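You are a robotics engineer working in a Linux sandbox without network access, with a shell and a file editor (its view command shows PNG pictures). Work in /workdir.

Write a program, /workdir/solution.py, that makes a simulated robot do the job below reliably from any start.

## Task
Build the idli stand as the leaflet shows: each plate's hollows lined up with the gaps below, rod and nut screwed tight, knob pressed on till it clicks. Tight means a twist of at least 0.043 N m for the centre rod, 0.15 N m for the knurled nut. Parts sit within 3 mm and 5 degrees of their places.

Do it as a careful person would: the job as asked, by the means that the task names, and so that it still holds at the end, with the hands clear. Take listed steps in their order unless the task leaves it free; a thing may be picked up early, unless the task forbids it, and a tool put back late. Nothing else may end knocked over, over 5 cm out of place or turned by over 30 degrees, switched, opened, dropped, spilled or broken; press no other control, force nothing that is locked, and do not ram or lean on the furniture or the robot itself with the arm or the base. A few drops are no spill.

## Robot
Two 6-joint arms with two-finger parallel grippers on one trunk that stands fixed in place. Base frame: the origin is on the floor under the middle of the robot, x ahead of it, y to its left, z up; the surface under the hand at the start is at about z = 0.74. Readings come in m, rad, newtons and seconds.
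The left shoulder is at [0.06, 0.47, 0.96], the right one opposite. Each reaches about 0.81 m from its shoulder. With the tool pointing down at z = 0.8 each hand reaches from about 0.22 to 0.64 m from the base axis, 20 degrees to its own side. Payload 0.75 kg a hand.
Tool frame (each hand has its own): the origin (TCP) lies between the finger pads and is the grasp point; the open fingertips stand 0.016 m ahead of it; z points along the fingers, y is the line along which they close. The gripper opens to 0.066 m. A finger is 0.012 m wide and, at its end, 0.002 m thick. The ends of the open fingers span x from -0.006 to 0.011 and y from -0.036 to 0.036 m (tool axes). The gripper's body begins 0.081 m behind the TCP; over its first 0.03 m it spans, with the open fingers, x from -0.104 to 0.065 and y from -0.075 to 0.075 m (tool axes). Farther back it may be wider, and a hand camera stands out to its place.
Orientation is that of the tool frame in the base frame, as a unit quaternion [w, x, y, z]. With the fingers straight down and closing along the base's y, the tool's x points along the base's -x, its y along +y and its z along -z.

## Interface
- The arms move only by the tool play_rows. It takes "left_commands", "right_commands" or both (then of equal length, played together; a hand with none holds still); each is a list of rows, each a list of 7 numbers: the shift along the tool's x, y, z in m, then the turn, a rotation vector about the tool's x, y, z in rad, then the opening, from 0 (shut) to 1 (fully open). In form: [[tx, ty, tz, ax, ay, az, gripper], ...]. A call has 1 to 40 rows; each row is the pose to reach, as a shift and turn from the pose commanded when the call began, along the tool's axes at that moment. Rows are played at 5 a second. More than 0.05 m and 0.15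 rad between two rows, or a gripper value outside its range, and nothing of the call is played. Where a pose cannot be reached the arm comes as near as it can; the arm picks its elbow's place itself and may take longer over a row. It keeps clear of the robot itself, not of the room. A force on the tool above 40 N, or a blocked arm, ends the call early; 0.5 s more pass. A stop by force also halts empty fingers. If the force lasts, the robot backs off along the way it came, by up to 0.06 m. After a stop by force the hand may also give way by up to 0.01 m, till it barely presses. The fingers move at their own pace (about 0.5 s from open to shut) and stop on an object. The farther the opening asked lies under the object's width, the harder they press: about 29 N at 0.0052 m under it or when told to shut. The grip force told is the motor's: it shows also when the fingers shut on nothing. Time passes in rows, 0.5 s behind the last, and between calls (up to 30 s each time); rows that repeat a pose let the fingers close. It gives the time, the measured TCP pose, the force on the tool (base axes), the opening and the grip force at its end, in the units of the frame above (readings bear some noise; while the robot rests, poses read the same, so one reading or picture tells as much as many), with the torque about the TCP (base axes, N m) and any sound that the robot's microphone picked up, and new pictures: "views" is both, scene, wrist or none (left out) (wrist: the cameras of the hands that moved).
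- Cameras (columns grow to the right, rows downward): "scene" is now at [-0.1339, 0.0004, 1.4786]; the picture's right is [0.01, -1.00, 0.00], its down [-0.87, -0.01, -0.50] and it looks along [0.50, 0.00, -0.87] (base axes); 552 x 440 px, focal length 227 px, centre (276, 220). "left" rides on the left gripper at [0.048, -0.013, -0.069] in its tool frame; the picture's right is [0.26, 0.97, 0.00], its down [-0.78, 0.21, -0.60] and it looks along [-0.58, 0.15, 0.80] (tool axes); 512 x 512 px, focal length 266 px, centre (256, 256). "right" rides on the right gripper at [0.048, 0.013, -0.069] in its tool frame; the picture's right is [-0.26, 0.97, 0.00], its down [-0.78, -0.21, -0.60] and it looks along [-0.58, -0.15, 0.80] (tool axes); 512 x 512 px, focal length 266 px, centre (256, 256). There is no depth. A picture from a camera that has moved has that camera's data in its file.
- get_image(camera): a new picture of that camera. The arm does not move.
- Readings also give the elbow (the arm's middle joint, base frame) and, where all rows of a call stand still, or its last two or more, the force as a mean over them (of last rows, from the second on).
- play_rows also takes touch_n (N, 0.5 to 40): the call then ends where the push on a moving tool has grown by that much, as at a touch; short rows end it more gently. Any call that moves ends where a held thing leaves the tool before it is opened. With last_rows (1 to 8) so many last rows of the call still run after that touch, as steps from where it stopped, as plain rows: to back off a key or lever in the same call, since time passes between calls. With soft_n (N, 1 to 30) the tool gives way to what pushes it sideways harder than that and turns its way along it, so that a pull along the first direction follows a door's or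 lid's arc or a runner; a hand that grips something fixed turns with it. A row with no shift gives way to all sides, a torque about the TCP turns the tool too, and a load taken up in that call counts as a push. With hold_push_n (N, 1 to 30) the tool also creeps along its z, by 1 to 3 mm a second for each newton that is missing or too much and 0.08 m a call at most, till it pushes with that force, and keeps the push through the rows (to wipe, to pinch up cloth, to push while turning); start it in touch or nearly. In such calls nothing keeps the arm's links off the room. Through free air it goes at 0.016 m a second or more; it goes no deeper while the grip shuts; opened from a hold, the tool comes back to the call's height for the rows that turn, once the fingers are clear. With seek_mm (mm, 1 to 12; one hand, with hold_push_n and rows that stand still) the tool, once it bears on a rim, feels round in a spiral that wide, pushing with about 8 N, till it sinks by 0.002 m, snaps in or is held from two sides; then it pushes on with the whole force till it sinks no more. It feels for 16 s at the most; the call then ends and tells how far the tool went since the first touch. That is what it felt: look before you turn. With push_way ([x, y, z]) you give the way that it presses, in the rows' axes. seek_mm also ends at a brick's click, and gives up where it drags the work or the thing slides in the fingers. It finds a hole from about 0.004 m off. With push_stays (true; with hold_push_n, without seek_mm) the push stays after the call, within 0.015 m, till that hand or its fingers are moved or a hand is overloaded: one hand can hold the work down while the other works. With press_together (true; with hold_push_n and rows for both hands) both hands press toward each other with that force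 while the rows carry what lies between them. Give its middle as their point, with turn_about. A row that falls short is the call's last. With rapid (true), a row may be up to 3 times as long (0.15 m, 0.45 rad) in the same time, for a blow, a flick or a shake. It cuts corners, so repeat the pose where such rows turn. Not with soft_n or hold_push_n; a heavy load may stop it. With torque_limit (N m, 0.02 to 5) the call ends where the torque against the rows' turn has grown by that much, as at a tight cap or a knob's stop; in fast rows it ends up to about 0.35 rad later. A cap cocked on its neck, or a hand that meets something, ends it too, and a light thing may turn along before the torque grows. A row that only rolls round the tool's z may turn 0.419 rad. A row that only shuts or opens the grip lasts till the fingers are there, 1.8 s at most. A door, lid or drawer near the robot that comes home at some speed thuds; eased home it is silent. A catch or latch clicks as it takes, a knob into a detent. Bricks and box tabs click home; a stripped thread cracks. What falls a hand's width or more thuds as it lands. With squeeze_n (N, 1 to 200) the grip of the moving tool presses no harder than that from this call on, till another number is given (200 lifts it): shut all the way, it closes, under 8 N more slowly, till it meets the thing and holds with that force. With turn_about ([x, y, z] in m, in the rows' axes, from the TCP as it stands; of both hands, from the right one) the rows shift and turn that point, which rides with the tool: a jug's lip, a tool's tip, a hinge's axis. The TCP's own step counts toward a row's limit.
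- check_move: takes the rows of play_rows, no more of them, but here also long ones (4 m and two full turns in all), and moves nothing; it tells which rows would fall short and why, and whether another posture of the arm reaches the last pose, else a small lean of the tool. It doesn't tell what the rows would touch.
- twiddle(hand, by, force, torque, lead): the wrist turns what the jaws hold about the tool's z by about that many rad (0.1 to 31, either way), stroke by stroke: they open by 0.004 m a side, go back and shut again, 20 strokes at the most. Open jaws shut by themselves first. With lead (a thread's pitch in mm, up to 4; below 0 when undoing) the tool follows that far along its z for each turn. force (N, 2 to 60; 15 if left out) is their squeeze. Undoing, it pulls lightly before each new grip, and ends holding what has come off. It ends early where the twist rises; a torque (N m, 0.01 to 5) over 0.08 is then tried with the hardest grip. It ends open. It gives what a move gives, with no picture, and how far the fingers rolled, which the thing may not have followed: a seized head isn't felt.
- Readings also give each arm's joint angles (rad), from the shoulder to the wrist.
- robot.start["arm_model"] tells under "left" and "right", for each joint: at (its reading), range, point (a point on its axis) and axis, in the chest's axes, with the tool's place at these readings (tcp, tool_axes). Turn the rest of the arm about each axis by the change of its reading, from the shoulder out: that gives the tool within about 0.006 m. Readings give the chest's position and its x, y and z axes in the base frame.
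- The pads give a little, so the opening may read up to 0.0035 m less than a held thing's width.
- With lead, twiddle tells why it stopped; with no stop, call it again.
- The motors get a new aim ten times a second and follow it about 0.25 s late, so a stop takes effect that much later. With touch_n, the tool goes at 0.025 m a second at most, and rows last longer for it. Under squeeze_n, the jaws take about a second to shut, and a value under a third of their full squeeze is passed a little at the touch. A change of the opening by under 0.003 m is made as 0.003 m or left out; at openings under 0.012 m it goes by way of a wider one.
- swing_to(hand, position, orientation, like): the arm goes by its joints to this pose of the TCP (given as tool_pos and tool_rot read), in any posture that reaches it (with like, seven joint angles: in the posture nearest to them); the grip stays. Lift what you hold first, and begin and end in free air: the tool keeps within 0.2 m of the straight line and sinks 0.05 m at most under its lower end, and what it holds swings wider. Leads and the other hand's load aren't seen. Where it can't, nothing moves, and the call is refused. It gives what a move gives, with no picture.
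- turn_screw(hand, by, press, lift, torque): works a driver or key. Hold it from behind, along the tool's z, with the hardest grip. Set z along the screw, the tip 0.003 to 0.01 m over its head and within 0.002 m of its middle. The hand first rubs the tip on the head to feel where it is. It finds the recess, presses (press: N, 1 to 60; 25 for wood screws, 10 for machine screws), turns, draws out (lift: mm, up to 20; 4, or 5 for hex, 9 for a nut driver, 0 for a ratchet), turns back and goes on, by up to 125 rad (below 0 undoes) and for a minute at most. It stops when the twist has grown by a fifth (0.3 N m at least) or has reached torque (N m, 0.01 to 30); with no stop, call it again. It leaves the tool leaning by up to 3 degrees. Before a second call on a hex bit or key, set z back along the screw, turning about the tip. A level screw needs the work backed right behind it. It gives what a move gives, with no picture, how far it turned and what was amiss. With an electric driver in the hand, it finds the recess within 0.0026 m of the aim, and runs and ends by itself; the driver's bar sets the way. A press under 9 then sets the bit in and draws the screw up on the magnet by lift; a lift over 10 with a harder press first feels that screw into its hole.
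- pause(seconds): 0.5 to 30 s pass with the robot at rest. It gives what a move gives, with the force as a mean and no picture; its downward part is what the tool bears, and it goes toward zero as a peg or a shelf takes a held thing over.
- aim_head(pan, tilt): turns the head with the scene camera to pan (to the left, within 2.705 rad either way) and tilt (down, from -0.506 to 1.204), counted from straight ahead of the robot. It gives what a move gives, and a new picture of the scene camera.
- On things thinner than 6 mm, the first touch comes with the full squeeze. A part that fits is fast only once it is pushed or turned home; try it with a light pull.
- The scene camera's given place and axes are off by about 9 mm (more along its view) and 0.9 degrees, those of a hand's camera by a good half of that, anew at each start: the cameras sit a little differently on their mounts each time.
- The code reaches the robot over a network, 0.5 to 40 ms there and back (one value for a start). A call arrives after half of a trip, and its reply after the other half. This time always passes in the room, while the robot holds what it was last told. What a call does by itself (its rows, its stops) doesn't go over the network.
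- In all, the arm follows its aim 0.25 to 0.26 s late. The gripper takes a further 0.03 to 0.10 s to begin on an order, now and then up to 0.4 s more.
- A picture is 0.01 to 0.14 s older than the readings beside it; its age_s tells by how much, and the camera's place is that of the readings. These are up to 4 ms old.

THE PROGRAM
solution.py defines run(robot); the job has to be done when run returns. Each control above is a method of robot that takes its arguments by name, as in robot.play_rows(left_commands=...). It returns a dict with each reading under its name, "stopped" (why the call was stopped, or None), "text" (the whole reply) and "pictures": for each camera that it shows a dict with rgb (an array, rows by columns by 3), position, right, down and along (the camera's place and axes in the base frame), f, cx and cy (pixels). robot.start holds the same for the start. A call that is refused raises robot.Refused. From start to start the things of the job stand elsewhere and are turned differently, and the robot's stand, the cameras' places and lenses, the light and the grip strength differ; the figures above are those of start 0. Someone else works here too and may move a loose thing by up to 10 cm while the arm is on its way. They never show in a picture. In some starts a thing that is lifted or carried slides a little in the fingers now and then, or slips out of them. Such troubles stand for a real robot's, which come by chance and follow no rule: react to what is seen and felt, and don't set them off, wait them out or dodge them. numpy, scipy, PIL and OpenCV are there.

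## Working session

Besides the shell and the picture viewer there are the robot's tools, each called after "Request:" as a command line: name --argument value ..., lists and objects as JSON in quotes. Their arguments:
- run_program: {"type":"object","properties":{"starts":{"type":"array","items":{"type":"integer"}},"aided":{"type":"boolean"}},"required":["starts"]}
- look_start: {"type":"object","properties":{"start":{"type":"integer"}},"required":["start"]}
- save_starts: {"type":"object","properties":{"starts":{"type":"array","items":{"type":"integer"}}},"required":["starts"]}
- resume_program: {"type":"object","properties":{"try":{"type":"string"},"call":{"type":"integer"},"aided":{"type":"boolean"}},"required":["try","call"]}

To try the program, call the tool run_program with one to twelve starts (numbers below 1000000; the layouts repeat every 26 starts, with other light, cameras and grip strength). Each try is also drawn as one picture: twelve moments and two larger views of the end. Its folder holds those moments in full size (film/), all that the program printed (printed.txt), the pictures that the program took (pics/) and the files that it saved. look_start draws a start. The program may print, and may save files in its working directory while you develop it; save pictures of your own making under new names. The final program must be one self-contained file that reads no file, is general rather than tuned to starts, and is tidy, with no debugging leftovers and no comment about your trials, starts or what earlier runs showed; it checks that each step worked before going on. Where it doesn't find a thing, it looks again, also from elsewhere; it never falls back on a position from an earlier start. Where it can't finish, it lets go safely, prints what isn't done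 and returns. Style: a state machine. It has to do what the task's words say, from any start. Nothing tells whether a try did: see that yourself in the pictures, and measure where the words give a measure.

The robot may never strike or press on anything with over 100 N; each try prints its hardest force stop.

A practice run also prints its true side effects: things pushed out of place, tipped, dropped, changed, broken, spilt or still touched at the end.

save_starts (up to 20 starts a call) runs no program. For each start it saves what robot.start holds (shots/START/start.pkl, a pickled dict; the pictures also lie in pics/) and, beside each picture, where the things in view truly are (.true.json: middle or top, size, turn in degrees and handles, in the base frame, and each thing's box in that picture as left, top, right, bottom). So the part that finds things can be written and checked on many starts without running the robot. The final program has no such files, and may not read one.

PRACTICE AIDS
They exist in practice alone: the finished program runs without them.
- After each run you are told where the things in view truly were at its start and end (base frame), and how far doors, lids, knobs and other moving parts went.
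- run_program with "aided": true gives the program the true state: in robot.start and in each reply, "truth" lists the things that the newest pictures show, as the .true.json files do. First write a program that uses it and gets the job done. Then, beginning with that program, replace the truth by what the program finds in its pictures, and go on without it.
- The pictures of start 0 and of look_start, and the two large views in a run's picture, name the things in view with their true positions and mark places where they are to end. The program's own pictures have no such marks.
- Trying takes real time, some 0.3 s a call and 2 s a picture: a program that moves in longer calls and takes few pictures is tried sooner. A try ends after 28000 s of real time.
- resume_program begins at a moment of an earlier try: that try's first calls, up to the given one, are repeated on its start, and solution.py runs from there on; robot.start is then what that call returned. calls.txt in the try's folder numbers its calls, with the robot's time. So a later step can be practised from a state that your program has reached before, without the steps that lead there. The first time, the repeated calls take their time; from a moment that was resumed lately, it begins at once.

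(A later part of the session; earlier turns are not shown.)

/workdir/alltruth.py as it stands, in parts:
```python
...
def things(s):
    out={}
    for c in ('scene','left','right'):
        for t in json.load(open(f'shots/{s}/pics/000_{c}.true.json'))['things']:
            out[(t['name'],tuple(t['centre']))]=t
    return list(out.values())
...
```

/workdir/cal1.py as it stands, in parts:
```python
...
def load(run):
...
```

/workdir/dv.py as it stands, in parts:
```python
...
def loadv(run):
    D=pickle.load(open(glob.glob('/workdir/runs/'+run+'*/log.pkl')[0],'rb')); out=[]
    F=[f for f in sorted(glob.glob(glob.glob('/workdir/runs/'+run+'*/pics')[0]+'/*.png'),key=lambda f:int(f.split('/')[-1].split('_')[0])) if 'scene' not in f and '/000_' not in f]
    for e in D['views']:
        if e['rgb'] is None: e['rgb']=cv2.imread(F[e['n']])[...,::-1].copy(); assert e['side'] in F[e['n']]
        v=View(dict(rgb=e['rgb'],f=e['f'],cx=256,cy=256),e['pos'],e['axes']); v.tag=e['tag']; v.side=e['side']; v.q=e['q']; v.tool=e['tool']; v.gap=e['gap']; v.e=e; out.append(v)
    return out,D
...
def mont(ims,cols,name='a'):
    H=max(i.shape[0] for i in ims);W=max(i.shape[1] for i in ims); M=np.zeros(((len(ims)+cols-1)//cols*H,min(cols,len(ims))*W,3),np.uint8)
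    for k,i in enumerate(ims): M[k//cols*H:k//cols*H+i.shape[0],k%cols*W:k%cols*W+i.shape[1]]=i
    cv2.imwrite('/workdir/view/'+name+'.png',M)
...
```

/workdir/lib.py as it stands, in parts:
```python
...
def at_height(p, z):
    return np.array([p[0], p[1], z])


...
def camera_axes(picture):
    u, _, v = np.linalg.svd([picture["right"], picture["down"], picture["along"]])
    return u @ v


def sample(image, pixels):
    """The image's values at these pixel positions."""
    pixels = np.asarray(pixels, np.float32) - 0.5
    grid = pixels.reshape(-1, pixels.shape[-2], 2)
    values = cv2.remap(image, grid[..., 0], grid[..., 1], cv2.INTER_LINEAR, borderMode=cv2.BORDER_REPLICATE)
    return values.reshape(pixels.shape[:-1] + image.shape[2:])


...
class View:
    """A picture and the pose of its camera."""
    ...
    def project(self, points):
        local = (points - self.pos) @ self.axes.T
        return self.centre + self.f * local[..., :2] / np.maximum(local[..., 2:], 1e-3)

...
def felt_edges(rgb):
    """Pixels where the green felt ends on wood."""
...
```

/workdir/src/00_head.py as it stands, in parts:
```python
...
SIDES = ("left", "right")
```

```bash
cd /workdir; cat exp/common.py exp/collect.py dv.py alltruth.py build.py exp/pl.py exp/tw.py exp/rod.py; cat runs/022_start27/printed.txt | head -50
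```

```text
import pickle
np.set_printoptions(precision=2,suppress=True,linewidth=170)
LOGV=[]
def keep(tag,v):
    LOGV.append(dict(tag=tag,side=v.arm.side,q=v.q,pos=v.pos,axes=v.axes,rgb=None,n=v.n,f=v.f,tool=v.arm.pose_at(v.q),gap=v.arm.gap)); return v
def dump(**kw): pickle.dump(dict(views=LOGV,**kw),open('log.pkl','wb'))
def survey(robot):
    A={h:Arm(robot,h) for h in SIDES}
    for a in A.values(): a.sync()
    for a in A.values(): a.follow(a.joint_path(a.aim,PARKED))
    r=robot.get_image(camera='scene'); pic=r['pictures']['scene']
    board=find_board(View(pic,np.array(pic['position']),camera_axes(pic))); b0=board
    V=[]
    for a in A.values():
        for q in SURVEY: a.follow(a.joint_path(a.aim,q)); V.append(a.look())
        a.follow(a.joint_path(a.aim,PARKED))
    board,res=calibrate(V,board)
    for v in V: keep('survey',v)
    pickle.dump(({h:(x.offsets,x.mount_error) for h,x in A.items()},board),open('cal.pkl','wb'))
    print('board',b0*1000,board*1000)
    for a in A.values(): print(a.side,a.offsets/DEG,a.mount_error[:3]/MM,a.mount_error[3:]/DEG)
    return A,board,r.get('truth')
def truth_of(T,name): return [t for t in T if name in t['name']]
def raised0(a,q,z):
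    p,R=a.pose_at(q); p=at_height(p,max(z,p[2]))
    for k in range(30):
        r=a.joints_for(p,R)
        if r is not None: return r
        p=p-0.01*unit(at_height(p-SHOULDER[a.side],0))
    raise Trouble('raise')
def goto(a,p,R,z=1.02):
    q=a.joints_for(p,R)
    if q is None: raise Trouble('reach')
    u=raised0(a,a.aim,z); v=raised0(a,q,z)
    path=(a.line_path(a.aim,*a.pose_at(u),step=.028) or a.joint_path(a.aim,u))+a.joint_path(u,v)+(a.line_path(v,p,R,step=.028) or a.joint_path(v,q))
    a.trim[:]=0; a.follow(path); a.learn()
def park(a):
    u=raised0(a,a.aim,1.02); a.follow((a.line_path(a.aim,*a.pose_at(u),step=.028) or a.joint_path(a.aim,u))+a.joint_path(u,PARKED))
def azim(a,p): return bearing(p-SHOULDER[a.side])
def st(a,tag,local=GRIP,ref=None):
    p=a.point(local)-(0 if ref is None else ref)
    print(f"{a.reply['clock']:6.1f} {tag:10s}",p/MM,'F',a.force,'T',a.torque,'gap',round(a.gap/MM,1),'fg',a.reply[a.side+'_finger_force'],[v for k,v in a.reply.items() if 'sound' in k or 'hear' in k])
def extra(r): return ' / '.join(l for l in r['text'].splitlines() if not l.startswith(('left','right','chest','head','clock')))
def watch(a,c,dist=.17,dyaw=0,tilt=.45,up=0):
    R=tool_rot(azim(a,c)+dyaw,tilt); place,axes=a.camera_in_tool(); d=R@unit(np.array([0,-.15,1])@axes)
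    goto(a,c-d*dist-R@place,R)
def pick(a,c,R,opening=.045,local=GRIP,**kw):
    p=c-R@local; a.opening=opening
    goto(a,p+.04*UP,R); a.line(p+.016*UP,R,step=.012); a.settle(p+.016*UP,R); a.line(p+.003*UP,R,step=.007); a.settle(p+.001*UP,R); st(a,'pre',local,c)
    a.grip(0,**kw); st(a,'grip',local,c); held=a.rot.T@(c-a.pos); held[1]=0
    return held
def lower(a,c,R,held,z1,step=.002,lag=.003,tag='low'):
    z=a.point(held)[2]
    while z>z1:
        z-=step; a.line(at_height(c,z)-R@held,R,step=.004,free=False); st(a,tag,held,at_height(c,z))
        if a.point(held)[2]-z>lag: break

_note=Arm.note
def note(self,r):
    if r is not getattr(self,'reply',None) and 'text' in r and extra(r) and r is not self.robot.start: print('  >>',extra(r)[:420])
    return _note(self,r)
Arm.note=note
_init=Arm.__init__
def init(self,robot,side):
    s=1 if side=='right' else -1
    if side not in robot.start.get('pictures',{}):
        p,R=forward(side,np.delete(np.array(robot.start[side+'_joint angles']),2))
        M=np.array([[-.256*s,.9667,0],[-.7753,-.2053*s,-.5972],[-.5773,-.1532*s,.8021]])@R.T
        robot.start.setdefault('pictures',{})[side]=dict(position=p+R@[.0478,.0128*s,-.0686],right=M[0],down=M[1],along=M[2])
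    _init(self,robot,side)
Arm.__init__=init
def tru(r,*names):
    for t in r.get('truth') or []:
        if any(n in t['name'] for n in names): print('    T',t['name'][-8:],np.array(t['centre'])/MM,t['yaw'],t['tilt'],t['foot_top_z'])
def roll(a,angle,step=.4,**kw):
    p,R=a.command; n=int(abs(angle)/step)+1
    r=a.send([(p,R@rot_z(angle*(k+1)/n)) for k in range(n)],**kw); a.aim=a.aim.copy(); a.aim[5]=a.q[5]; return r
def rollq(a): return a.q[5]*JOINT_SIGN[a.side][5]
KJ=np.array([43,265,227,10.4,37,10.4])
def push(a,F,q=None,rows=2):
    q=a.q.copy() if q is None else q
    sag,band=joint_slack(a.side,q); c=q-sag+a.trim.mean(0)*[0,1,1,0,0,0]
    if F: c=c+jacobian(a.side,q+a.offsets)[:3].T@(-F*UP)/KJ; c[1]+=band[1]
    a.way[:]=0; a.aim=q; return a.send([forward(a.side,c)]*rows)

_look=Arm.look; NPIC=[0]
def look(self):
    v=_look(self); v.n=NPIC[0]; NPIC[0]+=1; return v
Arm.look=look
KN={'foot':FOOT,'rod':ROD,'plate':PLATE,'sleeve':SLEEVE,'washer':WASHER,'nut':NUT,'knob':KNOB}
def run(robot):
    A,board,T=survey(robot); W=World(board); TT=[T]
    for t in T:
        for n,k in KN.items():
            if n in t['name']: W.loose.append(Part(k,at_height(t['centre'],t['foot_top_z'][1]-k.above))); W.loose[-1].t=t
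    plates=0
    for side,a in A.items():
        for p in sorted(W.loose,key=lambda p:-abs(p.pos[1])):
            if (p.pos[1]>0)!=(side=='left'): continue
            c=at_height(p.pos,min(p.pos[2],.775)); d={PLATE:.23,FOOT:.22,ROD:.3}.get(p.kind,.17)
            vp=viewpoints(a,W,c,d) or viewpoints(a,W,c,d+.06)
            if not vp: print('no view',p.kind.name,c); continue
            q,ray=min(vp,key=lambda v:3*v[1][2]+.3*np.abs(v[0]-a.aim).max()+.2*abs(v[0][5]))
            try: travel(a,W,q)
            except Trouble as e: print(e,p.kind.name); continue
            keep(p.kind.name,a.look()); LOGV[-1]['t']=p.t; LOGV[-1]['truth']=a.reply['truth']
            if p.kind is ROD: continue
            best=None
            for dy in np.random.permutation(np.arange(-1.2,1.3,.2)):
                R=tool_rot(azim(a,c)+dy,np.random.choice([.6,.91]) if p.kind is not PLATE else .91); q=a.joints_for(c+.05*UP-R@GRIP,R)
                if q is not None and q[4]>.4 and W.room(arm_spheres(a,q,.066),W.columns())>.012: best=q; break
            if best is None: print('no pre',p.kind.name); continue
            try: travel(a,W,best)
            except Trouble as e: print(e,p.kind.name); continue
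            keep(p.kind.name+'2',a.look()); LOGV[-1]['t']=p.t; LOGV[-1]['truth']=a.reply['truth']
        travel(a,W,PARKED)
    dump(T=T,board=board,cal={h:(x.offsets,x.mount_error,x.mount) for h,x in A.items()})
exec(open('/workdir/lib.py').read())
import pickle,glob,sys
np.set_printoptions(precision=2,suppress=True,linewidth=170)
def loadv(run):
    D=pickle.load(open(glob.glob('/workdir/runs/'+run+'*/log.pkl')[0],'rb')); out=[]
    F=[f for f in sorted(glob.glob(glob.glob('/workdir/runs/'+run+'*/pics')[0]+'/*.png'),key=lambda f:int(f.split('/')[-1].split('_')[0])) if 'scene' not in f and '/000_' not in f]
    for e in D['views']:
        if e['rgb'] is None: e['rgb']=cv2.imread(F[e['n']])[...,::-1].copy(); assert e['side'] in F[e['n']]
        v=View(dict(rgb=e['rgb'],f=e['f'],cx=256,cy=256),e['pos'],e['axes']); v.tag=e['tag']; v.side=e['side']; v.q=e['q']; v.tool=e['tool']; v.gap=e['gap']; v.e=e; out.append(v)
    return out,D
def rect(v,c,ex,ey,hw,hh,px,grid=5,label=''):
    a=np.arange(-hw,hw,1/px)+.5/px; b=np.arange(-hh,hh,1/px)+.5/px
    X=np.array(c)+(a[None,:,None]*ex-b[:,None,None]*ey)*1e-3
    im=sample(v.rgb,v.project(X)); im=(255*(im/255.)**.7).astype(np.uint8)[...,::-1].copy()
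    for i in range(-(hw//grid)*grid,hw,grid):
        for j in range(-(hh//grid)*grid,hh,grid):
            cv2.circle(im,(int((i+hw)*px),int((j+hh)*px)),1 if (i or j) else 2,(0,0,255) if (i and j) else (0,255,255),-1)
    cv2.putText(im,label,(3,12),0,.45,(0,255,255),1)
    return im
def top(v,c,hw,px,grid=5,label=''): return rect(v,c,np.array([0,-1.,0]),np.array([1.,0,0]),hw,hw,px,grid,label)
def side(v,c,hw,hh,px,grid=5,label=''):
    d=unit(at_height(np.array(c)-v.pos,0)); return rect(v,c,np.cross(d,UP),UP,hw,hh,px,grid,label)
def mont(ims,cols,name='a'):
    H=max(i.shape[0] for i in ims);W=max(i.shape[1] for i in ims); M=np.zeros(((len(ims)+cols-1)//cols*H,min(cols,len(ims))*W,3),np.uint8)
    for k,i in enumerate(ims): M[k//cols*H:k//cols*H+i.shape[0],k%cols*W:k%cols*W+i.shape[1]]=i
    cv2.imwrite('/workdir/view/'+name+'.png',M)
def plot(series,W=380,H=300,label='',lim=None):
    im=np.full((H,W,3),255,np.uint8); P=np.concatenate([np.c_[x,y] for x,y in series]); lo,hi=(P.min(0),P.max(0)) if lim is None else map(np.array,lim); sp=hi-lo+1e-9
    for (x,y),col in zip(series,[(255,0,0),(0,0,255),(0,150,0),(0,0,0),(200,0,200),(0,150,200)]*9):
        u=(np.c_[x,y]-lo)/sp*[W-30,-(H-40)]+[20,H-15]; u=u.astype(np.int32); cv2.polylines(im,[u],False,col,1)
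        for p in u: cv2.circle(im,tuple(map(int,p)),1,col,-1)
    cv2.putText(im,f'{label} x[{lo[0]:.3g},{hi[0]:.3g}] y[{lo[1]:.3g},{hi[1]:.3g}]',(3,12),0,.42,(0,0,0),1); return im
import json,glob,sys
def things(s):
    out={}
    for c in ('scene','left','right'):
        for t in json.load(open(f'shots/{s}/pics/000_{c}.true.json'))['things']:
            out[(t['name'],tuple(t['centre']))]=t
    return list(out.values())
if __name__=='__main__':
  for s in range(26):
    T=things(s)
    print('==',s)
    from collections import defaultdict
    D=defaultdict(list)
    for t in T: D[t['name']].append(t)
    for n in sorted(D):
        print(' ',n[:14],D[n][0]['size'],' '.join('(%d,%d,%d y%d%s)'%(*[round(x*1000) for x in t['centre']],t['yaw'],' t%d'%t['tilt'] if t['tilt'] else '') for t in D[n]))
#!/usr/bin/env python3
import sys,glob
files=sorted(glob.glob('/workdir/src/*.py'))
s=''.join(open(f).read() for f in files).rstrip()+'\n'
open('/workdir/lib.py','w').write(s)
for a in sys.argv[1:]: s+='\n\n'+open('/workdir/exp/'+a+'.py').read()
open('/workdir/solution.py','w').write(s)
compile(s,'solution.py','exec'); print(len(s.splitlines()),'lines')
tb=np.array([.445,.05,0])
def fix(p): return at_height(BOARD,0)+rot_z(BOARD[2])@(np.array(p)-tb)
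def best_yaw(a,pts,tilt,c):
    S=[]
    for d in np.arange(-1.3,1.31,.1):
        R=tool_rot(azim(a,c)+d,tilt); Q=[a.joints_for(p-R@GRIP,R) for p in pts]
        if all(q is not None for q in Q): S.append((min(q[4] for q in Q)-.25*abs(d)-.2*max(abs(q[3]) for q in Q),d))
    print('yaw',np.array(sorted(S)[-1])); return azim(a,c)+sorted(S)[-1][1]
def run(robot):
    A,board=quick(robot,False); a,b=A['left'],A['right']; b.sync(); a.sync()
    top=fix([.423,.072,.957]); hub=fix([.520,.225,.7735])
    R=tool_rot(best_yaw(a,[hub,hub+.05*UP],.91,hub),.91); held=pick(a,hub,R); keep('plate',a.look())
    a.line(a.pos+.05*UP,R); st(a,'lift'); keep('plate',a.look()); print(a.q,held)
    R=tool_rot(best_yaw(a,[at_height(top,z) for z in (.8,.85,.9,.99)],.91,top),.91)
    goto(a,top+.04*UP-R@held,R); keep('plate',a.look())
    for k in range(3):
        if a.gap>.015: break
        a.line(at_height(a.pos,.98),a.rot); park(a); r=robot.get_image(camera='scene'); t=min(truth_of(r['truth'],'plate'),key=lambda t:flat(np.array(t['centre'])-hub)); print(t)
        hub=fix(at_height(t['centre'],.7735)); R1=tool_rot(best_yaw(a,[hub,hub+.05*UP],.91,hub),.91); held=pick(a,hub,R1)
        goto(a,top+.04*UP-R@held,R)
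    e=np.cross(UP,heading(bearing(R[:,2])))
    for off in (5,4,3,2,0):
        c=top+e*off*MM
        a.line(c+.013*UP-R@held,R,step=.01); a.settle(c+.012*UP-R@held,R); keep('obs',b.look()); tru(b.reply,'rod')
        print('off',off); lower(a,c,R,held,.955,step=.004,lag=.0035); keep('obs',b.look()); tru(b.reply,'rod')
        if off: a.line(c+.02*UP-R@held,R,step=.01)
    lower(a,top,R,held,.82,step=.025,lag=.006); keep('plate',a.look()); lower(a,top,R,held,.79,step=.004,lag=.003)
    a.grip(.045); keep('obs',b.look()); tru(b.reply,'rod','foot','plate')
    a.line(a.pos-.07*heading(bearing(R[:,2]))+.03*UP,R); keep('plate',a.look())
    dump()
def run(robot):
    A,board=quick(robot,False); a,b=A['left'],A['right']; b.sync(); a.sync(); st(a,'start'); tot=0
    R=tool_rot(azim(a,a.pos),0); c=at_height(a.pos,.925)
    a.line(c,a.rot); a.settle(c,a.rot)
    roll(a,-1.5-rollq(a)); a.grip(0)
    for lim in (.02,.03,.04,.05,.06,.07,.08,.1):
        push(a,4); q0=rollq(a); r=roll(a,.4,step=.05,torque_limit=lim); print(lim,round(rollq(a)-q0,3),a.torque[2],a.pos[2].round(4))
        a.sync(); roll(a,-.01)
    a.grip(.03); keep('obs',b.look()); tru(b.reply,'rod','foot')
    c=a.pos.copy(); a.line(at_height(a.pos,1.0),a.rot)
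    az=azim(a,c); g=at_height(c,.7875); R=tool_rot(az+.75,.92); a.opening=.045
    goto(a,g-R@GRIP-.06*heading(az+.75)+.02*UP,R); keep('near',a.look()); a.line(g-R@GRIP,R,step=.01); a.settle(g-R@GRIP,R); keep('near',a.look()); a.grip(0); st(a,'collar',GRIP,g)
    keep('obs',b.look()); tru(b.reply,'rod','foot')
    for k in range(1,5):
        R=tool_rot(az+.75-.12*k,.92); a.line(g-.006*UP-R@GRIP,R,step=.008,free=False); st(a,'turn',GRIP,g); b.look(); tru(b.reply,'rod','foot')
    a.line(g-R@GRIP,R,free=False); a.grip(.045); a.line(a.pos-.05*heading(az+.3)+.02*UP,R); keep('obs',b.look()); tru(b.reply,'rod','foot')
    dump()
def run(robot):
    A,board=quick(robot); a,b=A['left'],A['right']
    tb=np.array([.445,.05,0])
    def fix(p): return at_height(board,0)+rot_z(board[2])@(np.array(p)-at_height(tb,0))
    hub=fix([.5225,.0413,.7765]); site=fix([.41,.07,.7765])
    watch(b,at_height(site,.8),dist=.3,dyaw=0.0,tilt=.6)
    R=tool_rot(azim(a,hub),.5); held=pick(a,hub,R); keep('foot',a.look())
    a.line(a.pos+.04*UP,R); st(a,'lifted'); keep('foot',a.look()); keep('obs',b.look())
    a.line(site+.03*UP-R@held,R); a.line(site+.008*UP-R@held,R); a.settle(site+.006*UP-R@held,R)
    lower(a,site,R,held,site[2]-.006); site=a.point(held); a.grip(.045); st(a,'open',held,site); keep('obs',b.look())
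    a.line(a.pos+.05*UP,R); keep('foot',a.look())
    rod=fix([.345,.175,.905]); R=tool_rot(azim(a,site),0); L=np.array([0.0005,0,0.008]); a.opening=.04
    goto(a,rod+.06*UP-R@L,R); held=pick(a,rod,R,.03,L); keep('rod',a.look())
    a.line(a.pos+.06*UP,R,step=.01); st(a,'lifted'); tip=held+a.rot.T@UP*(.752-.905)
    a.line(at_height(site,.80)-R@tip,R); a.settle(at_height(site,.788)-R@tip,R); keep('obs',b.look()); keep('rod',a.look())
    lower(a,site,R,tip,.755,lag=.007); keep('obs',b.look()); print(extra(a.reply))
    print('site',site.tolist(),'tip',tip.tolist())
    dump()
cal 0.26 [-0.5 -0.4 -0.6 -0.3  0.1 -0.1 -0.1  0.1]
board [439.57  50.33   0.  ] [440.92  43.77  -0.16]
left [-0.2  -0.27 -0.14  2.61  1.28 -5.89] [ 0.75  2.24 -5.63] [ 0.05 -0.16 -0.13]
right [-0. -0. -0. -0.  0. -0.] [ 2.9   0.28 -4.15] [-0.02 -0.01 -0.16]
```

View /workdir/start0/pics/000_scene.png

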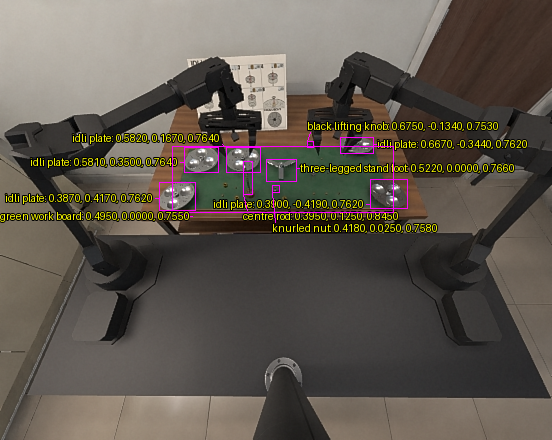

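```bash
cd /workdir; for s in 27 32 35; do cat runs/022_start$s/printed.txt | head -8; done; python3 -c "
import pickle
for s in (27,32,35):
    print(pickle.load(open(f'runs/022_start{s}/cal.pkl','rb')))
"; ls runs/022_start27/pics | head -50; cat runs/022_start27/pics/001*.json | head -50
```

```text
cal 0.26 [-0.5 -0.4 -0.6 -0.3  0.1 -0.1 -0.1  0.1]
board [439.57  50.33   0.  ] [440.92  43.77  -0.16]
left [-0.2  -0.27 -0.14  2.61  1.28 -5.89] [ 0.75  2.24 -5.63] [ 0.05 -0.16 -0.13]
right [-0. -0. -0. -0.  0. -0.] [ 2.9   0.28 -4.15] [-0.02 -0.01 -0.16]
cal 0.28 [-0.4  1.5  0.2  1.4  0.1  0.5  0.2  0. ]
board [426.34 -48.91   0.  ] [444.13 -43.52  13.51]
left [-1.39 -0.51  0.53  4.35 -0.03 -0.76] [-2.01  3.97  5.58] [ 0.36 -0.5  -0.11]
right [ 1.88 -0.16  0.63 -6.06 -0.82  1.67] [ 1.76 -1.68  3.4 ] [ 0.47 -0.07  0.45]
no pre knob
cal 0.2 [-0.3 -0.2 -0.3 -0.1 -0.3  0.2  0.1  0.2]
board [487.93  32.74   0.  ] [492.56  12.38  -0.11]
left [ 0.95  0.22 -0.36 -2.08  1.57  0.98] [-3.26  1.03  7.32] [-0.29  0.21  0.11]
right [-0.23 -0.23  0.13 -0.1   2.12  0.56] [-8.3  -1.55  4.38] [0.14 0.3  0.13]
no pre knob
({'left': (array([-0.00345495, -0.00475922, -0.0023587 ,  0.04555391,  0.02230656,
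       -0.10275338]), array([ 0.00075441,  0.00224169, -0.00563274,  0.0008773 , -0.00285896,
       -0.00232068])), 'right': (array([-2.77016485e-21, -2.41766874e-22, -2.38020234e-22, -2.12460170e-22,
        3.78957060e-23, -8.72930422e-23]), array([ 0.00290338,  0.00028363, -0.00414971, -0.00029575, -0.0002013 ,
       -0.0027887 ]))}, array([ 4.40918566e-01,  4.37736317e-02, -1.60987009e-04]))
({'left': (array([-0.02420732, -0.00883132,  0.00923212,  0.0758519 , -0.00051102,
       -0.01326509]), array([-0.00201028,  0.00397358,  0.00558484,  0.00620988, -0.00868625,
       -0.00191979])), 'right': (array([ 0.03277471, -0.00282693,  0.01095356, -0.10573972, -0.01435659,
        0.02922307]), array([ 0.00176078, -0.00167886,  0.00340165,  0.00825979, -0.00119597,
        0.00779078]))}, array([ 0.44412882, -0.04352138,  0.0135123 ]))
({'left': (array([ 0.01651749,  0.00390888, -0.00635307, -0.03629559,  0.02733294,
        0.01708543]), array([-0.00326128,  0.00102859,  0.00731554, -0.00498115,  0.0036666 ,
        0.00186441])), 'right': (array([-0.0040238 , -0.00404154,  0.00218393, -0.00175369,  0.03708752,
        0.00985447]), array([-0.008304  , -0.001552  ,  0.00438316,  0.00241804,  0.00515894,
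        0.00230774]))}, array([ 4.92563523e-01,  1.23833668e-02, -1.08999572e-04]))
000_left.json
000_left.png
000_right.json
000_right.png
000_scene.json
000_scene.png
006_scene.json
006_scene.png
008_left.json
008_left.png
011_left.json
011_left.png
014_left.json
014_left.png
016_left.json
016_left.png
019_left.json
019_left.png
021_left.json
021_left.png
024_left.json
024_left.png
026_left.json
026_left.png
031_right.json
031_right.png
033_right.json
033_right.png
036_right.json
036_right.png
039_right.json
039_right.png
042_right.json
042_right.png
044_right.json
044_right.png
047_right.json
047_right.png
049_right.json
049_right.png
054_left.json
054_left.png
057_left.json
057_left.png
060_left.json
060_left.png
062_left.json
062_left.png
065_left.json
065_left.pngcat: 'runs/022_start27/pics/001*.json': No such file or directory
```

```bash
cd /workdir; cat > t.py <<'E'
from dv import *
V,D=loadv('022_start27')
for v in V[:16]: print(v.side,len(felt_edges(v.rgb)),end='; ')
mont([cv2.resize(v.rgb[...,::-1],(380,380),interpolation=cv2.INTER_AREA) for v in V[:4]+V[8:12]],4)
E
python3 t.py
```

```text
left 130; left 159; left 167; left 125; left 109; left 90; left 115; left 105; right 0; right 0; right 0; right 0; right 0; right 0; right 0; right 0; 
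```

View /workdir/view/a.png

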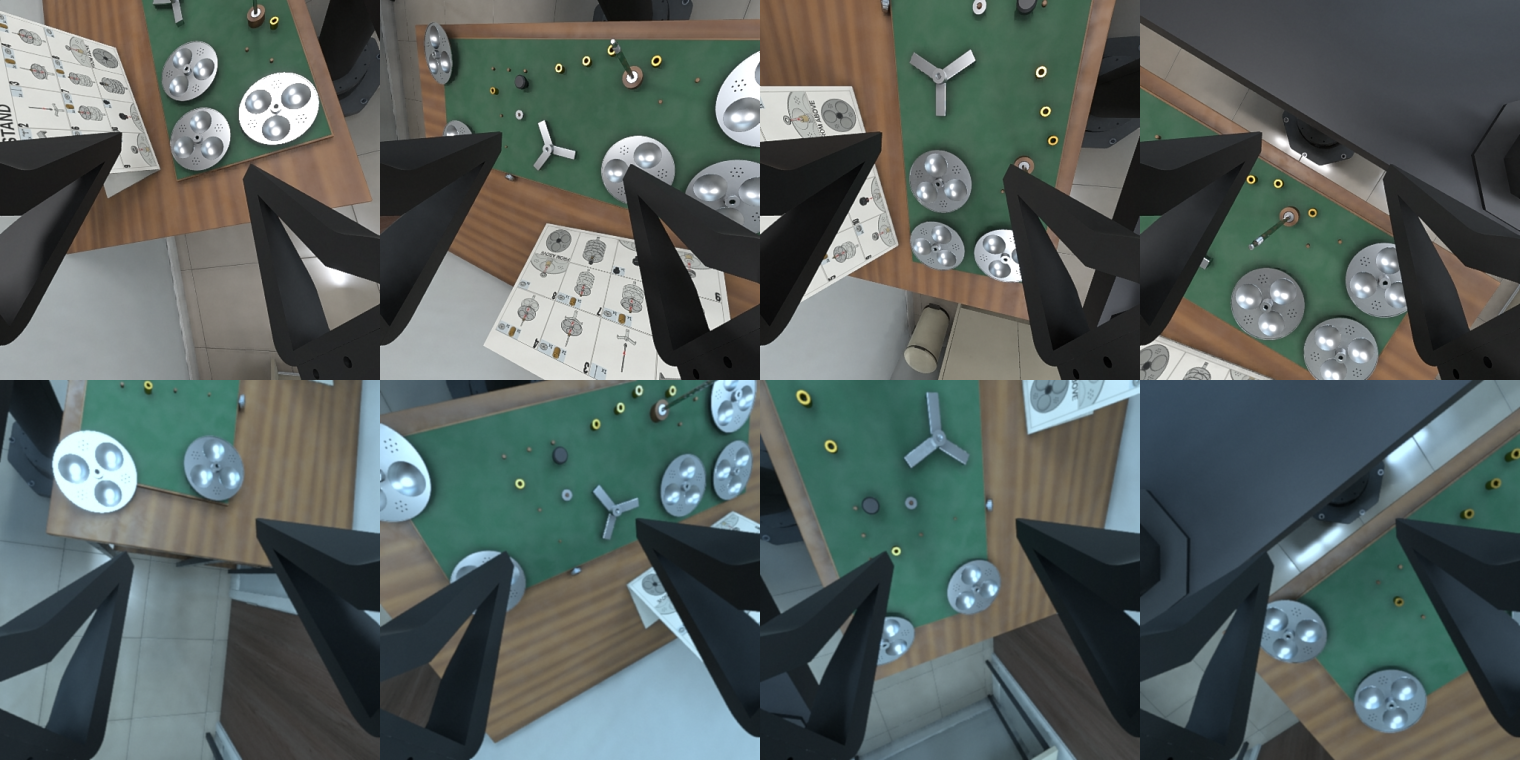

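```bash
cd /workdir; cat > t.py <<'E'
from dv import *
import json
from alltruth import things
rows=[]
for s in range(26):
    S=pickle.load(open(f'shots/{s}/start.pkl','rb'))
    b=[t for t in things(s) if 'board' in t['name']][0]
    line=f'{s:2d}'
    for c in ('scene','left','right'):
        p=S['pictures'][c]; v=View(p,np.array(p['position']),camera_axes(p))
        g=np.stack(np.meshgrid(np.arange(-.14,.141,.01),np.arange(-.4,.4,.01),[0]),-1).reshape(-1,3)+at_height(b['centre'],.752)
        def col(g,green):
            u=v.project(g); ok=(u>3).all(1)&(u<np.array(v.rgb.shape[1::-1])-3).all(1)
            if ok.sum()<20: return np.zeros(3)
            x=sample(v.rgb,u[ok]).astype(float); x=x[x.sum(1)>90]
            k=(x[:,1]-x[:,0])/(x[:,1]+x[:,0])
            x=x[k>np.percentile(k,50)] if green else x[k<np.percentile(k,40)]
            return np.median(x,0)
        f=col(g,1); w=col(np.stack(np.meshgrid(np.arange(.2,.25,.01),np.arange(-.4,.4,.01),[0]),-1).reshape(-1,3)+at_height(b['centre'],.74),0)
        line+=f' | {f.astype(int)} {f[0]/f[1]:.2f} {f[2]/f[1]:.2f} w{(w/f).round(2)}'
    print(line)
for r in ('022_start27','022_start32','022_start35'):
  V,D=loadv(r)
  for side in SIDES:
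    out=[]
    for v in V:
        if v.side!=side: continue
        x=cv2.GaussianBlur(v.rgb,(0,0),1).reshape(-1,3)[::7].astype(float); k=(x[:,1]-x[:,0])/(x[:,1]+x[:,0]+10); m=(k>.2)&(x[:,1]>x[:,2]*1.1)
        out.append(np.median(x[m],0) if m.sum()>200 else [np.nan]*3)
    out=np.array(out); print(r,side,out[:,1].round(),np.nanstd(out[:,0]/out[:,1]),np.nanstd(out[:,2]/out[:,1]))
E
python3 t.py 2>&1 | grep -v Warn
```

```text
  var = nanvar(a, axis=axis, dtype=dtype, out=out, ddof=ddof,
 0 | [57 81 60] 0.70 0.74 w[2.07 1.02 0.97] | [46 69 51] 0.67 0.74 w[2.09 0.99 0.94] | [52 73 53] 0.71 0.73 w[2.13 1.03 0.96]
 1 | [47 69 52] 0.68 0.75 w[2.11 1.   0.95] | [44 66 49] 0.67 0.74 w[2.07 0.97 0.94] | [61 91 69] 0.67 0.76 w[2.02 0.97 0.93]
 2 | [53 76 58] 0.70 0.76 w[2.49 1.16 1.07] | [ 73 100  72] 0.73 0.72 w[1.74 0.88 0.89] | [64 87 63] 0.74 0.72 w[2.03 1.02 0.98]
 3 | [47 73 56] 0.64 0.77 w[2.13 1.04 1.  ] | [49 71 53] 0.69 0.75 w[1.98 0.99 0.94] | [46 70 54] 0.66 0.77 w[2.11 1.01 0.98]
 4 | [51 75 55] 0.68 0.73 w[2.31 1.09 1.04] | [46 65 47] 0.71 0.72 w[2.3  1.08 1.02] | [64 96 68] 0.67 0.71 w[2.31 1.07 1.03]
 5 | [55 80 61] 0.69 0.76 w[2.04 1.   0.93] | [45 67 50] 0.67 0.75 w[2.   0.96 0.9 ] | [48 74 57] 0.65 0.77 w[2.06 0.97 0.91]
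 6 | [50 74 54] 0.68 0.73 w[1.96 0.96 0.93] | [42 66 48] 0.64 0.73 w[1.95 0.89 0.84] | [47 71 51] 0.66 0.72 w[2.11 0.99 0.96]
 7 | [53 77 59] 0.69 0.77 w[2.13 1.06 1.02] | [38 59 45] 0.64 0.76 w[2.29 1.08 1.04] | [47 73 56] 0.64 0.77 w[2.21 1.07 1.02]
 8 | [67 93 69] 0.72 0.74 w[2.01 1.   0.96] | [ 74 107  80] 0.69 0.75 w[1.95 0.96 0.91] | [64 94 71] 0.68 0.76 w[1.98 0.96 0.92]
 9 | [38 61 47] 0.62 0.77 w[2.18 1.02 0.98] | [39 60 45] 0.65 0.75 w[2.15 1.02 0.98] | [40 65 49] 0.62 0.75 w[2.2  1.03 0.98]
10 | [50 73 54] 0.68 0.74 w[1.86 0.92 0.89] | [62 93 69] 0.67 0.74 w[1.74 0.86 0.86] | [52 82 63] 0.63 0.77 w[2.   0.98 0.95]
11 | [57 83 60] 0.69 0.72 w[2.07 1.01 0.95] | [57 83 60] 0.69 0.72 w[2.11 1.02 0.97] | [62 90 62] 0.69 0.69 w[1.87 0.93 0.94]
12 | [41 60 43] 0.68 0.72 w[2.24 1.08 1.05] | [41 59 42] 0.69 0.71 w[2.1  1.01 1.  ] | [43 67 49] 0.64 0.73 w[2.24 1.08 1.05]
13 | [63 91 67] 0.69 0.74 w[1.97 0.98 0.96] | [61 85 60] 0.72 0.71 w[2.   0.96 0.9 ] | [ 69 103  76] 0.67 0.74 w[2.04 0.98 0.95]
14 | [39 60 45] 0.65 0.75 w[2.33 1.12 1.09] | [34 52 38] 0.65 0.73 w[2.29 1.1  1.11] | [38 59 43] 0.64 0.73 w[2.34 1.12 1.14]
15 | [62 93 74] 0.67 0.80 w[2.1  1.02 0.99] | [55 83 66] 0.66 0.80 w[2.05 1.   0.97] | [ 63 101  82] 0.62 0.81 w[2.03 1.   0.96]
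16 | [47 71 55] 0.66 0.77 w[2.   0.97 0.93] | [50 70 52] 0.71 0.74 w[1.82 0.87 0.83] | [48 71 54] 0.68 0.76 w[2.05 0.97 0.93]
17 | [49 70 51] 0.70 0.73 w[1.98 0.96 0.92] | [52 76 58] 0.68 0.76 w[2.13 1.07 1.  ] | [ 62 100  81] 0.62 0.81 w[2.   0.98 0.94]
18 | [59 86 63] 0.69 0.73 w[2.14 1.02 0.98] | [55 82 60] 0.67 0.73 w[2.15 1.   0.98] | [46 69 52] 0.67 0.75 w[2.24 1.03 0.94]
19 | [44 66 52] 0.67 0.79 w[2.05 1.02 1.  ] | [55 79 62] 0.70 0.78 w[2.04 1.06 1.07] | [44 68 54] 0.65 0.79 w[2.03 0.97 0.96]
20 | [61 90 66] 0.68 0.73 w[2.08 1.03 0.98] | [49 76 56] 0.64 0.74 w[2.14 1.05 1.02] | [53 83 61] 0.64 0.73 w[2.04 0.98 0.95]
21 | [63 88 63] 0.72 0.72 w[2.03 0.98 0.94] | [59 90 66] 0.66 0.73 w[2.05 0.99 0.95] | [65 91 63] 0.71 0.69 w[2.2  1.05 0.98]
22 | [46 67 51] 0.69 0.76 w[2.2  1.04 1.  ] | [45 65 49] 0.69 0.75 w[1.94 0.97 0.92] | [54 77 58] 0.70 0.75 w[2.48 1.19 1.09]
23 | [46 67 51] 0.69 0.76 w[2.09 1.   0.98] | [41 60 46] 0.68 0.77 w[2.24 1.17 1.15] | [42 64 47] 0.66 0.73 w[2.25 1.05 1.03]
24 | [53 81 63] 0.65 0.78 w[1.91 0.93 0.89] | [44 70 55] 0.63 0.79 w[2.11 1.06 0.98] | [53 78 58] 0.68 0.74 w[1.96 0.95 0.91]
25 | [45 65 50] 0.69 0.77 w[2.64 1.25 1.16] | [41 60 44] 0.68 0.73 w[2.13 1.06 1.01] | [46 69 50] 0.67 0.72 w[2.93 1.33 1.26]
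022_start27 left [ 97.  98. 103. 103.  99. 105. 100.  nan  nan  nan  94.  nan 100.  nan  97.  94.  96.  96.  93.  83.  93. 101.  96.  90.  69.] 0.006114289719537388 0.005804211022938424
022_start27 right [127. 106. 106.  99.  96. 106. 107. 103. 101. 111. 106. 116. 110. 100.  96.  76. 102.  93.  98.  99.] 0.009232810027682484 0.004159787621684834
022_start32 left [nan nan nan nan nan nan nan nan nan nan nan nan nan nan nan nan nan nan nan] nan nan
022_start32 right [nan nan nan nan nan nan nan nan nan nan nan nan nan nan nan nan nan nan nan nan nan nan nan nan nan] nan nan
022_start35 left [nan nan nan nan nan nan nan nan nan nan nan nan nan nan nan nan nan nan nan nan] nan nan
022_start35 right [nan nan nan nan nan nan nan nan nan nan nan nan nan nan 72. nan 79. 63. 71. nan 68. 81. 72. 72.] 0.0076928693147840675 0.012636707984529406
```

Request:
save_starts --starts '[27,100,101,102,103,104,105,106,107,108,109,110,111,112,113,114,115,116,117,118]'

```text
shots/27: start.pkl, pics/000_scene.true.json, pics/000_right.true.json, pics/000_left.true.json
shots/100: start.pkl, pics/000_scene.true.json, pics/000_right.true.json, pics/000_left.true.json
shots/101: start.pkl, pics/000_scene.true.json, pics/000_right.true.json, pics/000_left.true.json
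shots/102: start.pkl, pics/000_scene.true.json, pics/000_right.true.json, pics/000_left.true.json
shots/103: start.pkl, pics/000_scene.true.json, pics/000_right.true.json, pics/000_left.true.json
shots/104: start.pkl, pics/000_scene.true.json, pics/000_right.true.json, pics/000_left.true.json
shots/105: start.pkl, pics/000_scene.true.json, pics/000_right.true.json, pics/000_left.true.json
shots/106: start.pkl, pics/000_scene.true.json, pics/000_right.true.json, pics/000_left.true.json
shots/107: start.pkl, pics/000_scene.true.json, pics/000_right.true.json, pics/000_left.true.json
shots/108: start.pkl, pics/000_scene.true.json, pics/000_right.true.json, pics/000_left.true.json
shots/109: start.pkl, pics/000_scene.true.json, pics/000_right.true.json, pics/000_left.true.json
shots/110: start.pkl, pics/000_scene.true.json, pics/000_right.true.json, pics/000_left.true.json
shots/111: start.pkl, pics/000_scene.true.json, pics/000_right.true.json, pics/000_left.true.json
shots/112: start.pkl, pics/000_scene.true.json, pics/000_right.true.json, pics/000_left.true.json
shots/113: start.pkl, pics/000_scene.true.json, pics/000_right.true.json, pics/000_left.true.json
shots/114: start.pkl, pics/000_scene.true.json, pics/000_right.true.json, pics/000_left.true.json
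shots/115: start.pkl, pics/000_scene.true.json, pics/000_right.true.json, pics/000_left.true.json
shots/116: start.pkl, pics/000_scene.true.json, pics/000_right.true.json, pics/000_left.true.json
shots/117: start.pkl, pics/000_scene.true.json, pics/000_right.true.json, pics/000_left.true.json
shots/118: start.pkl, pics/000_scene.true.json, pics/000_right.true.json, pics/000_left.true.json
```

```bash
cd /workdir; sed -i 's/for s in range(26):/for s in [27]+list(range(100,119)):/' t.py; python3 t.py 2>&1 | grep -v Warn | head -21
```

```text
  var = nanvar(a, axis=axis, dtype=dtype, out=out, ddof=ddof,
27 | [59 91 72] 0.65 0.79 w[2.14 1.03 0.97] | [62 93 74] 0.67 0.80 w[2.11 1.04 1.  ] | [ 58 111  97] 0.52 0.87 w[2.03 0.96 0.93]
100 | [66 95 73] 0.69 0.77 w[1.72 0.87 0.84] | [53 75 56] 0.71 0.75 w[1.89 1.03 1.  ] | [55 78 58] 0.71 0.74 w[2.05 0.99 0.93]
101 | [52 79 60] 0.66 0.76 w[2.11 1.03 0.98] | [52 77 59] 0.68 0.77 w[2.06 1.05 0.98] | [58 84 63] 0.69 0.75 w[2.03 0.99 0.95]
102 | [53 81 62] 0.65 0.77 w[1.92 0.92 0.89] | [58 86 67] 0.67 0.78 w[1.86 0.94 0.93] | [56 86 66] 0.65 0.77 w[2.04 0.98 0.92]
103 | [49 72 53] 0.68 0.74 w[2.39 1.14 1.08] | [44 65 45] 0.68 0.69 w[2.07 0.97 0.96] | [51 76 55] 0.67 0.72 w[2.47 1.17 1.11]
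104 | [39 63 50] 0.62 0.79 w[2.26 1.11 1.1 ] | [40 64 50] 0.62 0.78 w[2.08 0.98 1.  ] | [45 67 50] 0.67 0.75 w[1.98 0.97 0.96]
105 | [43 68 55] 0.63 0.81 w[2.16 1.06 1.02] | [40 62 48] 0.65 0.77 w[2.05 0.97 0.94] | [50 74 56] 0.68 0.76 w[2.12 1.03 1.04]
106 | [43 68 52] 0.63 0.76 w[2.05 0.94 0.9 ] | [43 66 51] 0.65 0.77 w[2.02 0.95 0.92] | [60 90 71] 0.67 0.79 w[2.07 1.01 0.96]
107 | [56 82 61] 0.68 0.74 w[2.25 1.06 1.02] | [63 89 64] 0.71 0.72 w[2.21 1.04 1.  ] | [63 89 64] 0.71 0.72 w[2.29 1.08 1.03]
108 | [39 59 43] 0.66 0.73 w[2.15 1.02 1.  ] | [40 60 44] 0.67 0.73 w[2.15 1.02 0.98] | [48 72 54] 0.67 0.75 w[2.26 1.07 1.02]
109 | [51 76 58] 0.67 0.76 w[2.06 1.   0.93] | [47 72 53] 0.65 0.74 w[2.13 1.01 0.98] | [54 80 58] 0.68 0.72 w[2.13 1.01 0.95]
110 | [68 96 75] 0.71 0.78 w[1.68 0.89 0.87] | [50 77 61] 0.65 0.79 w[1.84 0.88 0.84] | [57 86 67] 0.66 0.78 w[1.97 0.95 0.94]
111 | [55 76 57] 0.72 0.75 w[2.11 1.05 1.  ] | [49 75 58] 0.65 0.77 w[2.1  1.01 0.95] | [46 70 53] 0.66 0.76 w[2.35 1.12 1.06]
112 | [58 84 65] 0.69 0.77 w[2.05 1.02 0.97] | [56 81 62] 0.69 0.77 w[2.04 1.01 0.98] | [51 55 56] 0.93 1.02 w[0.65 0.6  0.61]
113 | [44 73 62] 0.60 0.85 w[2.18 1.05 1.  ] | [49 72 60] 0.68 0.83 w[2.12 1.04 0.98] | [37 62 50] 0.60 0.81 w[2.27 1.03 0.98]
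114 | [62 87 64] 0.71 0.74 w[2.15 1.05 1.  ] | [59 85 65] 0.69 0.76 w[2.15 1.05 0.98] | [ 81 113  84] 0.72 0.74 w[2.18 1.09 1.02]
115 | [47 73 58] 0.64 0.79 w[2.19 1.08 1.07] | [47 66 49] 0.71 0.74 w[1.94 1.   0.98] | [65 95 72] 0.68 0.76 w[2.28 1.14 1.1 ]
116 | [45 69 52] 0.65 0.75 w[2.13 1.01 0.98] | [43 64 48] 0.67 0.75 w[2.17 1.02 0.96] | [45 70 53] 0.64 0.76 w[2.24 1.04 1.02]
117 | [51 75 57] 0.68 0.76 w[2.04 1.   0.96] | [43 60 44] 0.72 0.73 w[2.02 0.98 0.91] | [41 61 45] 0.67 0.74 w[2.15 1.   0.98]
118 | [52 84 69] 0.62 0.82 w[2.12 1.05 1.  ] | [47 74 59] 0.64 0.80 w[2.26 1.09 1.07] | [48 76 60] 0.63 0.79 w[2.23 1.05 1.02]
```

```bash
cd /workdir; cat > t.py <<'E'
from dv import *
ims=[]
for r in ('022_start27','022_start35','022_start32'):
    V,D=loadv(r)
    for t in D['T']:
        if t['name'].split()[-1] in('nut','knob','board'): print(r,t)
    for kind in ('nut','knob','washer'):
        t=[t for t in D['T'] if kind in t['name']][0]
        for v in V:
            if v.tag.startswith(kind):
                u=v.project(np.array(t['centre'])); h=int(.035*v.f/np.linalg.norm(v.pos-t['centre']))
                c=cv2.getRectSubPix(v.rgb,(2*h,2*h),tuple(map(float,u)))
                im=cv2.resize((255*(c/255.)**.7).astype(np.uint8)[...,::-1],(250,250),interpolation=cv2.INTER_CUBIC); cv2.putText(im,r[-2:]+v.tag,(3,12),0,.45,(0,255,255),1); ims.append(im)
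mont(ims,6)
E
python3 t.py
```

```text
022_start27 {'name': 'knurled nut', 'centre': [0.625, -0.114, 0.752], 'size': [0.028, 0.028, 0.012], 'yaw': -57.0, 'tilt': 52, 'foot_top_z': [0.733, 0.772]}
022_start27 {'name': 'black lifting knob', 'centre': [0.374, -0.08, 0.765], 'size': [0.03, 0.03, 0.027], 'yaw': -37.0, 'tilt': 0, 'foot_top_z': [0.752, 0.779]}
022_start35 {'name': 'knurled nut', 'centre': [0.315, -0.189, 0.754], 'size': [0.028, 0.028, 0.012], 'yaw': 89.0, 'tilt': 90, 'foot_top_z': [0.734, 0.773]}
022_start35 {'name': 'black lifting knob', 'centre': [0.632, 0.009, 0.765], 'size': [0.03, 0.03, 0.027], 'yaw': -96.0, 'tilt': 0, 'foot_top_z': [0.752, 0.779]}
022_start32 {'name': 'knurled nut', 'centre': [0.319, -0.056, 0.758], 'size': [0.028, 0.028, 0.012], 'yaw': 66.0, 'tilt': 0, 'foot_top_z': [0.752, 0.764]}
022_start32 {'name': 'black lifting knob', 'centre': [0.665, -0.11, 0.753], 'size': [0.03, 0.03, 0.027], 'yaw': -57.0, 'tilt': 180, 'foot_top_z': [0.74, 0.767]}
```

View /workdir/view/a.png

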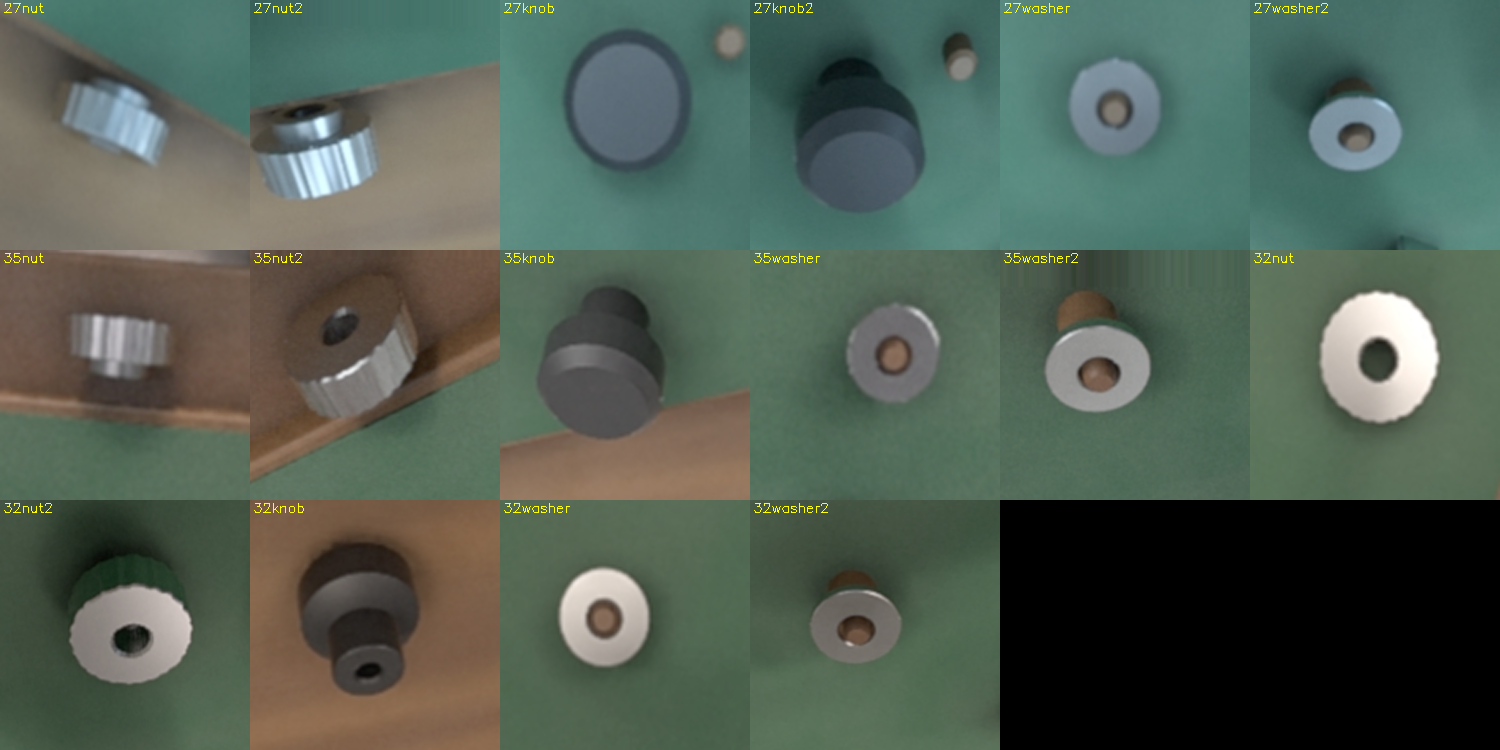

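```bash
cd /workdir; cat > t.py <<'E'
from dv import *
from alltruth import things
for r in ('022_start27','022_start35'):
    V,D=loadv(r); print(D['board'])
    for v in V:
        if v.tag.startswith('nut'):
            t=[t for t in v.e['truth'] if 'nut' in t['name']]; print(v.tag,v.pos*1e3,t)
for s in list(range(26))+[27]+list(range(100,119)):
    for t in things(s):
        if ('nut' in t['name'] or 'knob' in t['name']) and t['tilt']: print(s,s%26,t['name'][-4:],t['centre'],t['yaw'],t['tilt'],t['foot_top_z'],[ (b['centre'][:2],b['yaw']) for b in things(s) if 'board' in b['name']][0])
E
python3 t.py
```

```text
[ 0.44  0.04 -0.  ]
nut [ 545.69 -183.61  899.03] [{'name': 'knurled nut', 'centre': [0.625, -0.114, 0.752], 'size': [0.028, 0.028, 0.012], 'yaw': -57.0, 'tilt': 52, 'foot_top_z': [0.733, 0.772]}]
nut2 [ 528.42 -114.45  831.08] [{'name': 'knurled nut', 'centre': [0.625, -0.114, 0.752], 'size': [0.028, 0.028, 0.012], 'yaw': -57.0, 'tilt': 52, 'foot_top_z': [0.733, 0.772]}]
[ 0.49  0.01 -0.  ]
nut [ 302.5  -181.97  935.54] [{'name': 'knurled nut', 'centre': [0.315, -0.189, 0.754], 'size': [0.028, 0.028, 0.012], 'yaw': 89.0, 'tilt': 90, 'foot_top_z': [0.734, 0.773]}]
nut2 [ 245.99 -165.56  858.49] [{'name': 'knurled nut', 'centre': [0.315, -0.189, 0.754], 'size': [0.028, 0.028, 0.012], 'yaw': 89.0, 'tilt': 90, 'foot_top_z': [0.734, 0.773]}]
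1 1  nut [0.625, -0.114, 0.752] -57.0 52 [0.733, 0.772] ([0.446, 0.049], -90.0)
6 6 knob [0.665, -0.11, 0.753] -57.0 180 [0.74, 0.767] ([0.447, -0.04], -89.0)
9 9  nut [0.315, -0.189, 0.754] 89.0 90 [0.734, 0.773] ([0.499, 0.014], -90.0)
11 11  nut [0.624, -0.184, 0.752] 72.0 46 [0.734, 0.77] ([0.445, 0.05], -90.0)
16 16 knob [0.667, -0.111, 0.753] 144.0 180 [0.74, 0.767] ([0.445, 0.05], -90.0)
22 22  nut [0.364, -0.091, 0.749] -57.0 29 [0.734, 0.764] ([0.545, 0.05], -90.0)
27 1  nut [0.625, -0.114, 0.752] -57.0 52 [0.733, 0.772] ([0.446, 0.049], -90.0)
100 22  nut [0.364, -0.091, 0.749] -57.0 29 [0.734, 0.764] ([0.545, 0.05], -90.0)
105 1  nut [0.625, -0.114, 0.752] -57.0 52 [0.733, 0.772] ([0.446, 0.049], -90.0)
110 6 knob [0.665, -0.11, 0.753] -57.0 180 [0.74, 0.767] ([0.447, -0.04], -89.0)
113 9  nut [0.315, -0.189, 0.754] 89.0 90 [0.734, 0.773] ([0.499, 0.014], -90.0)
115 11  nut [0.624, -0.183, 0.752] 72.0 46 [0.734, 0.77] ([0.445, 0.05], -90.0)
```

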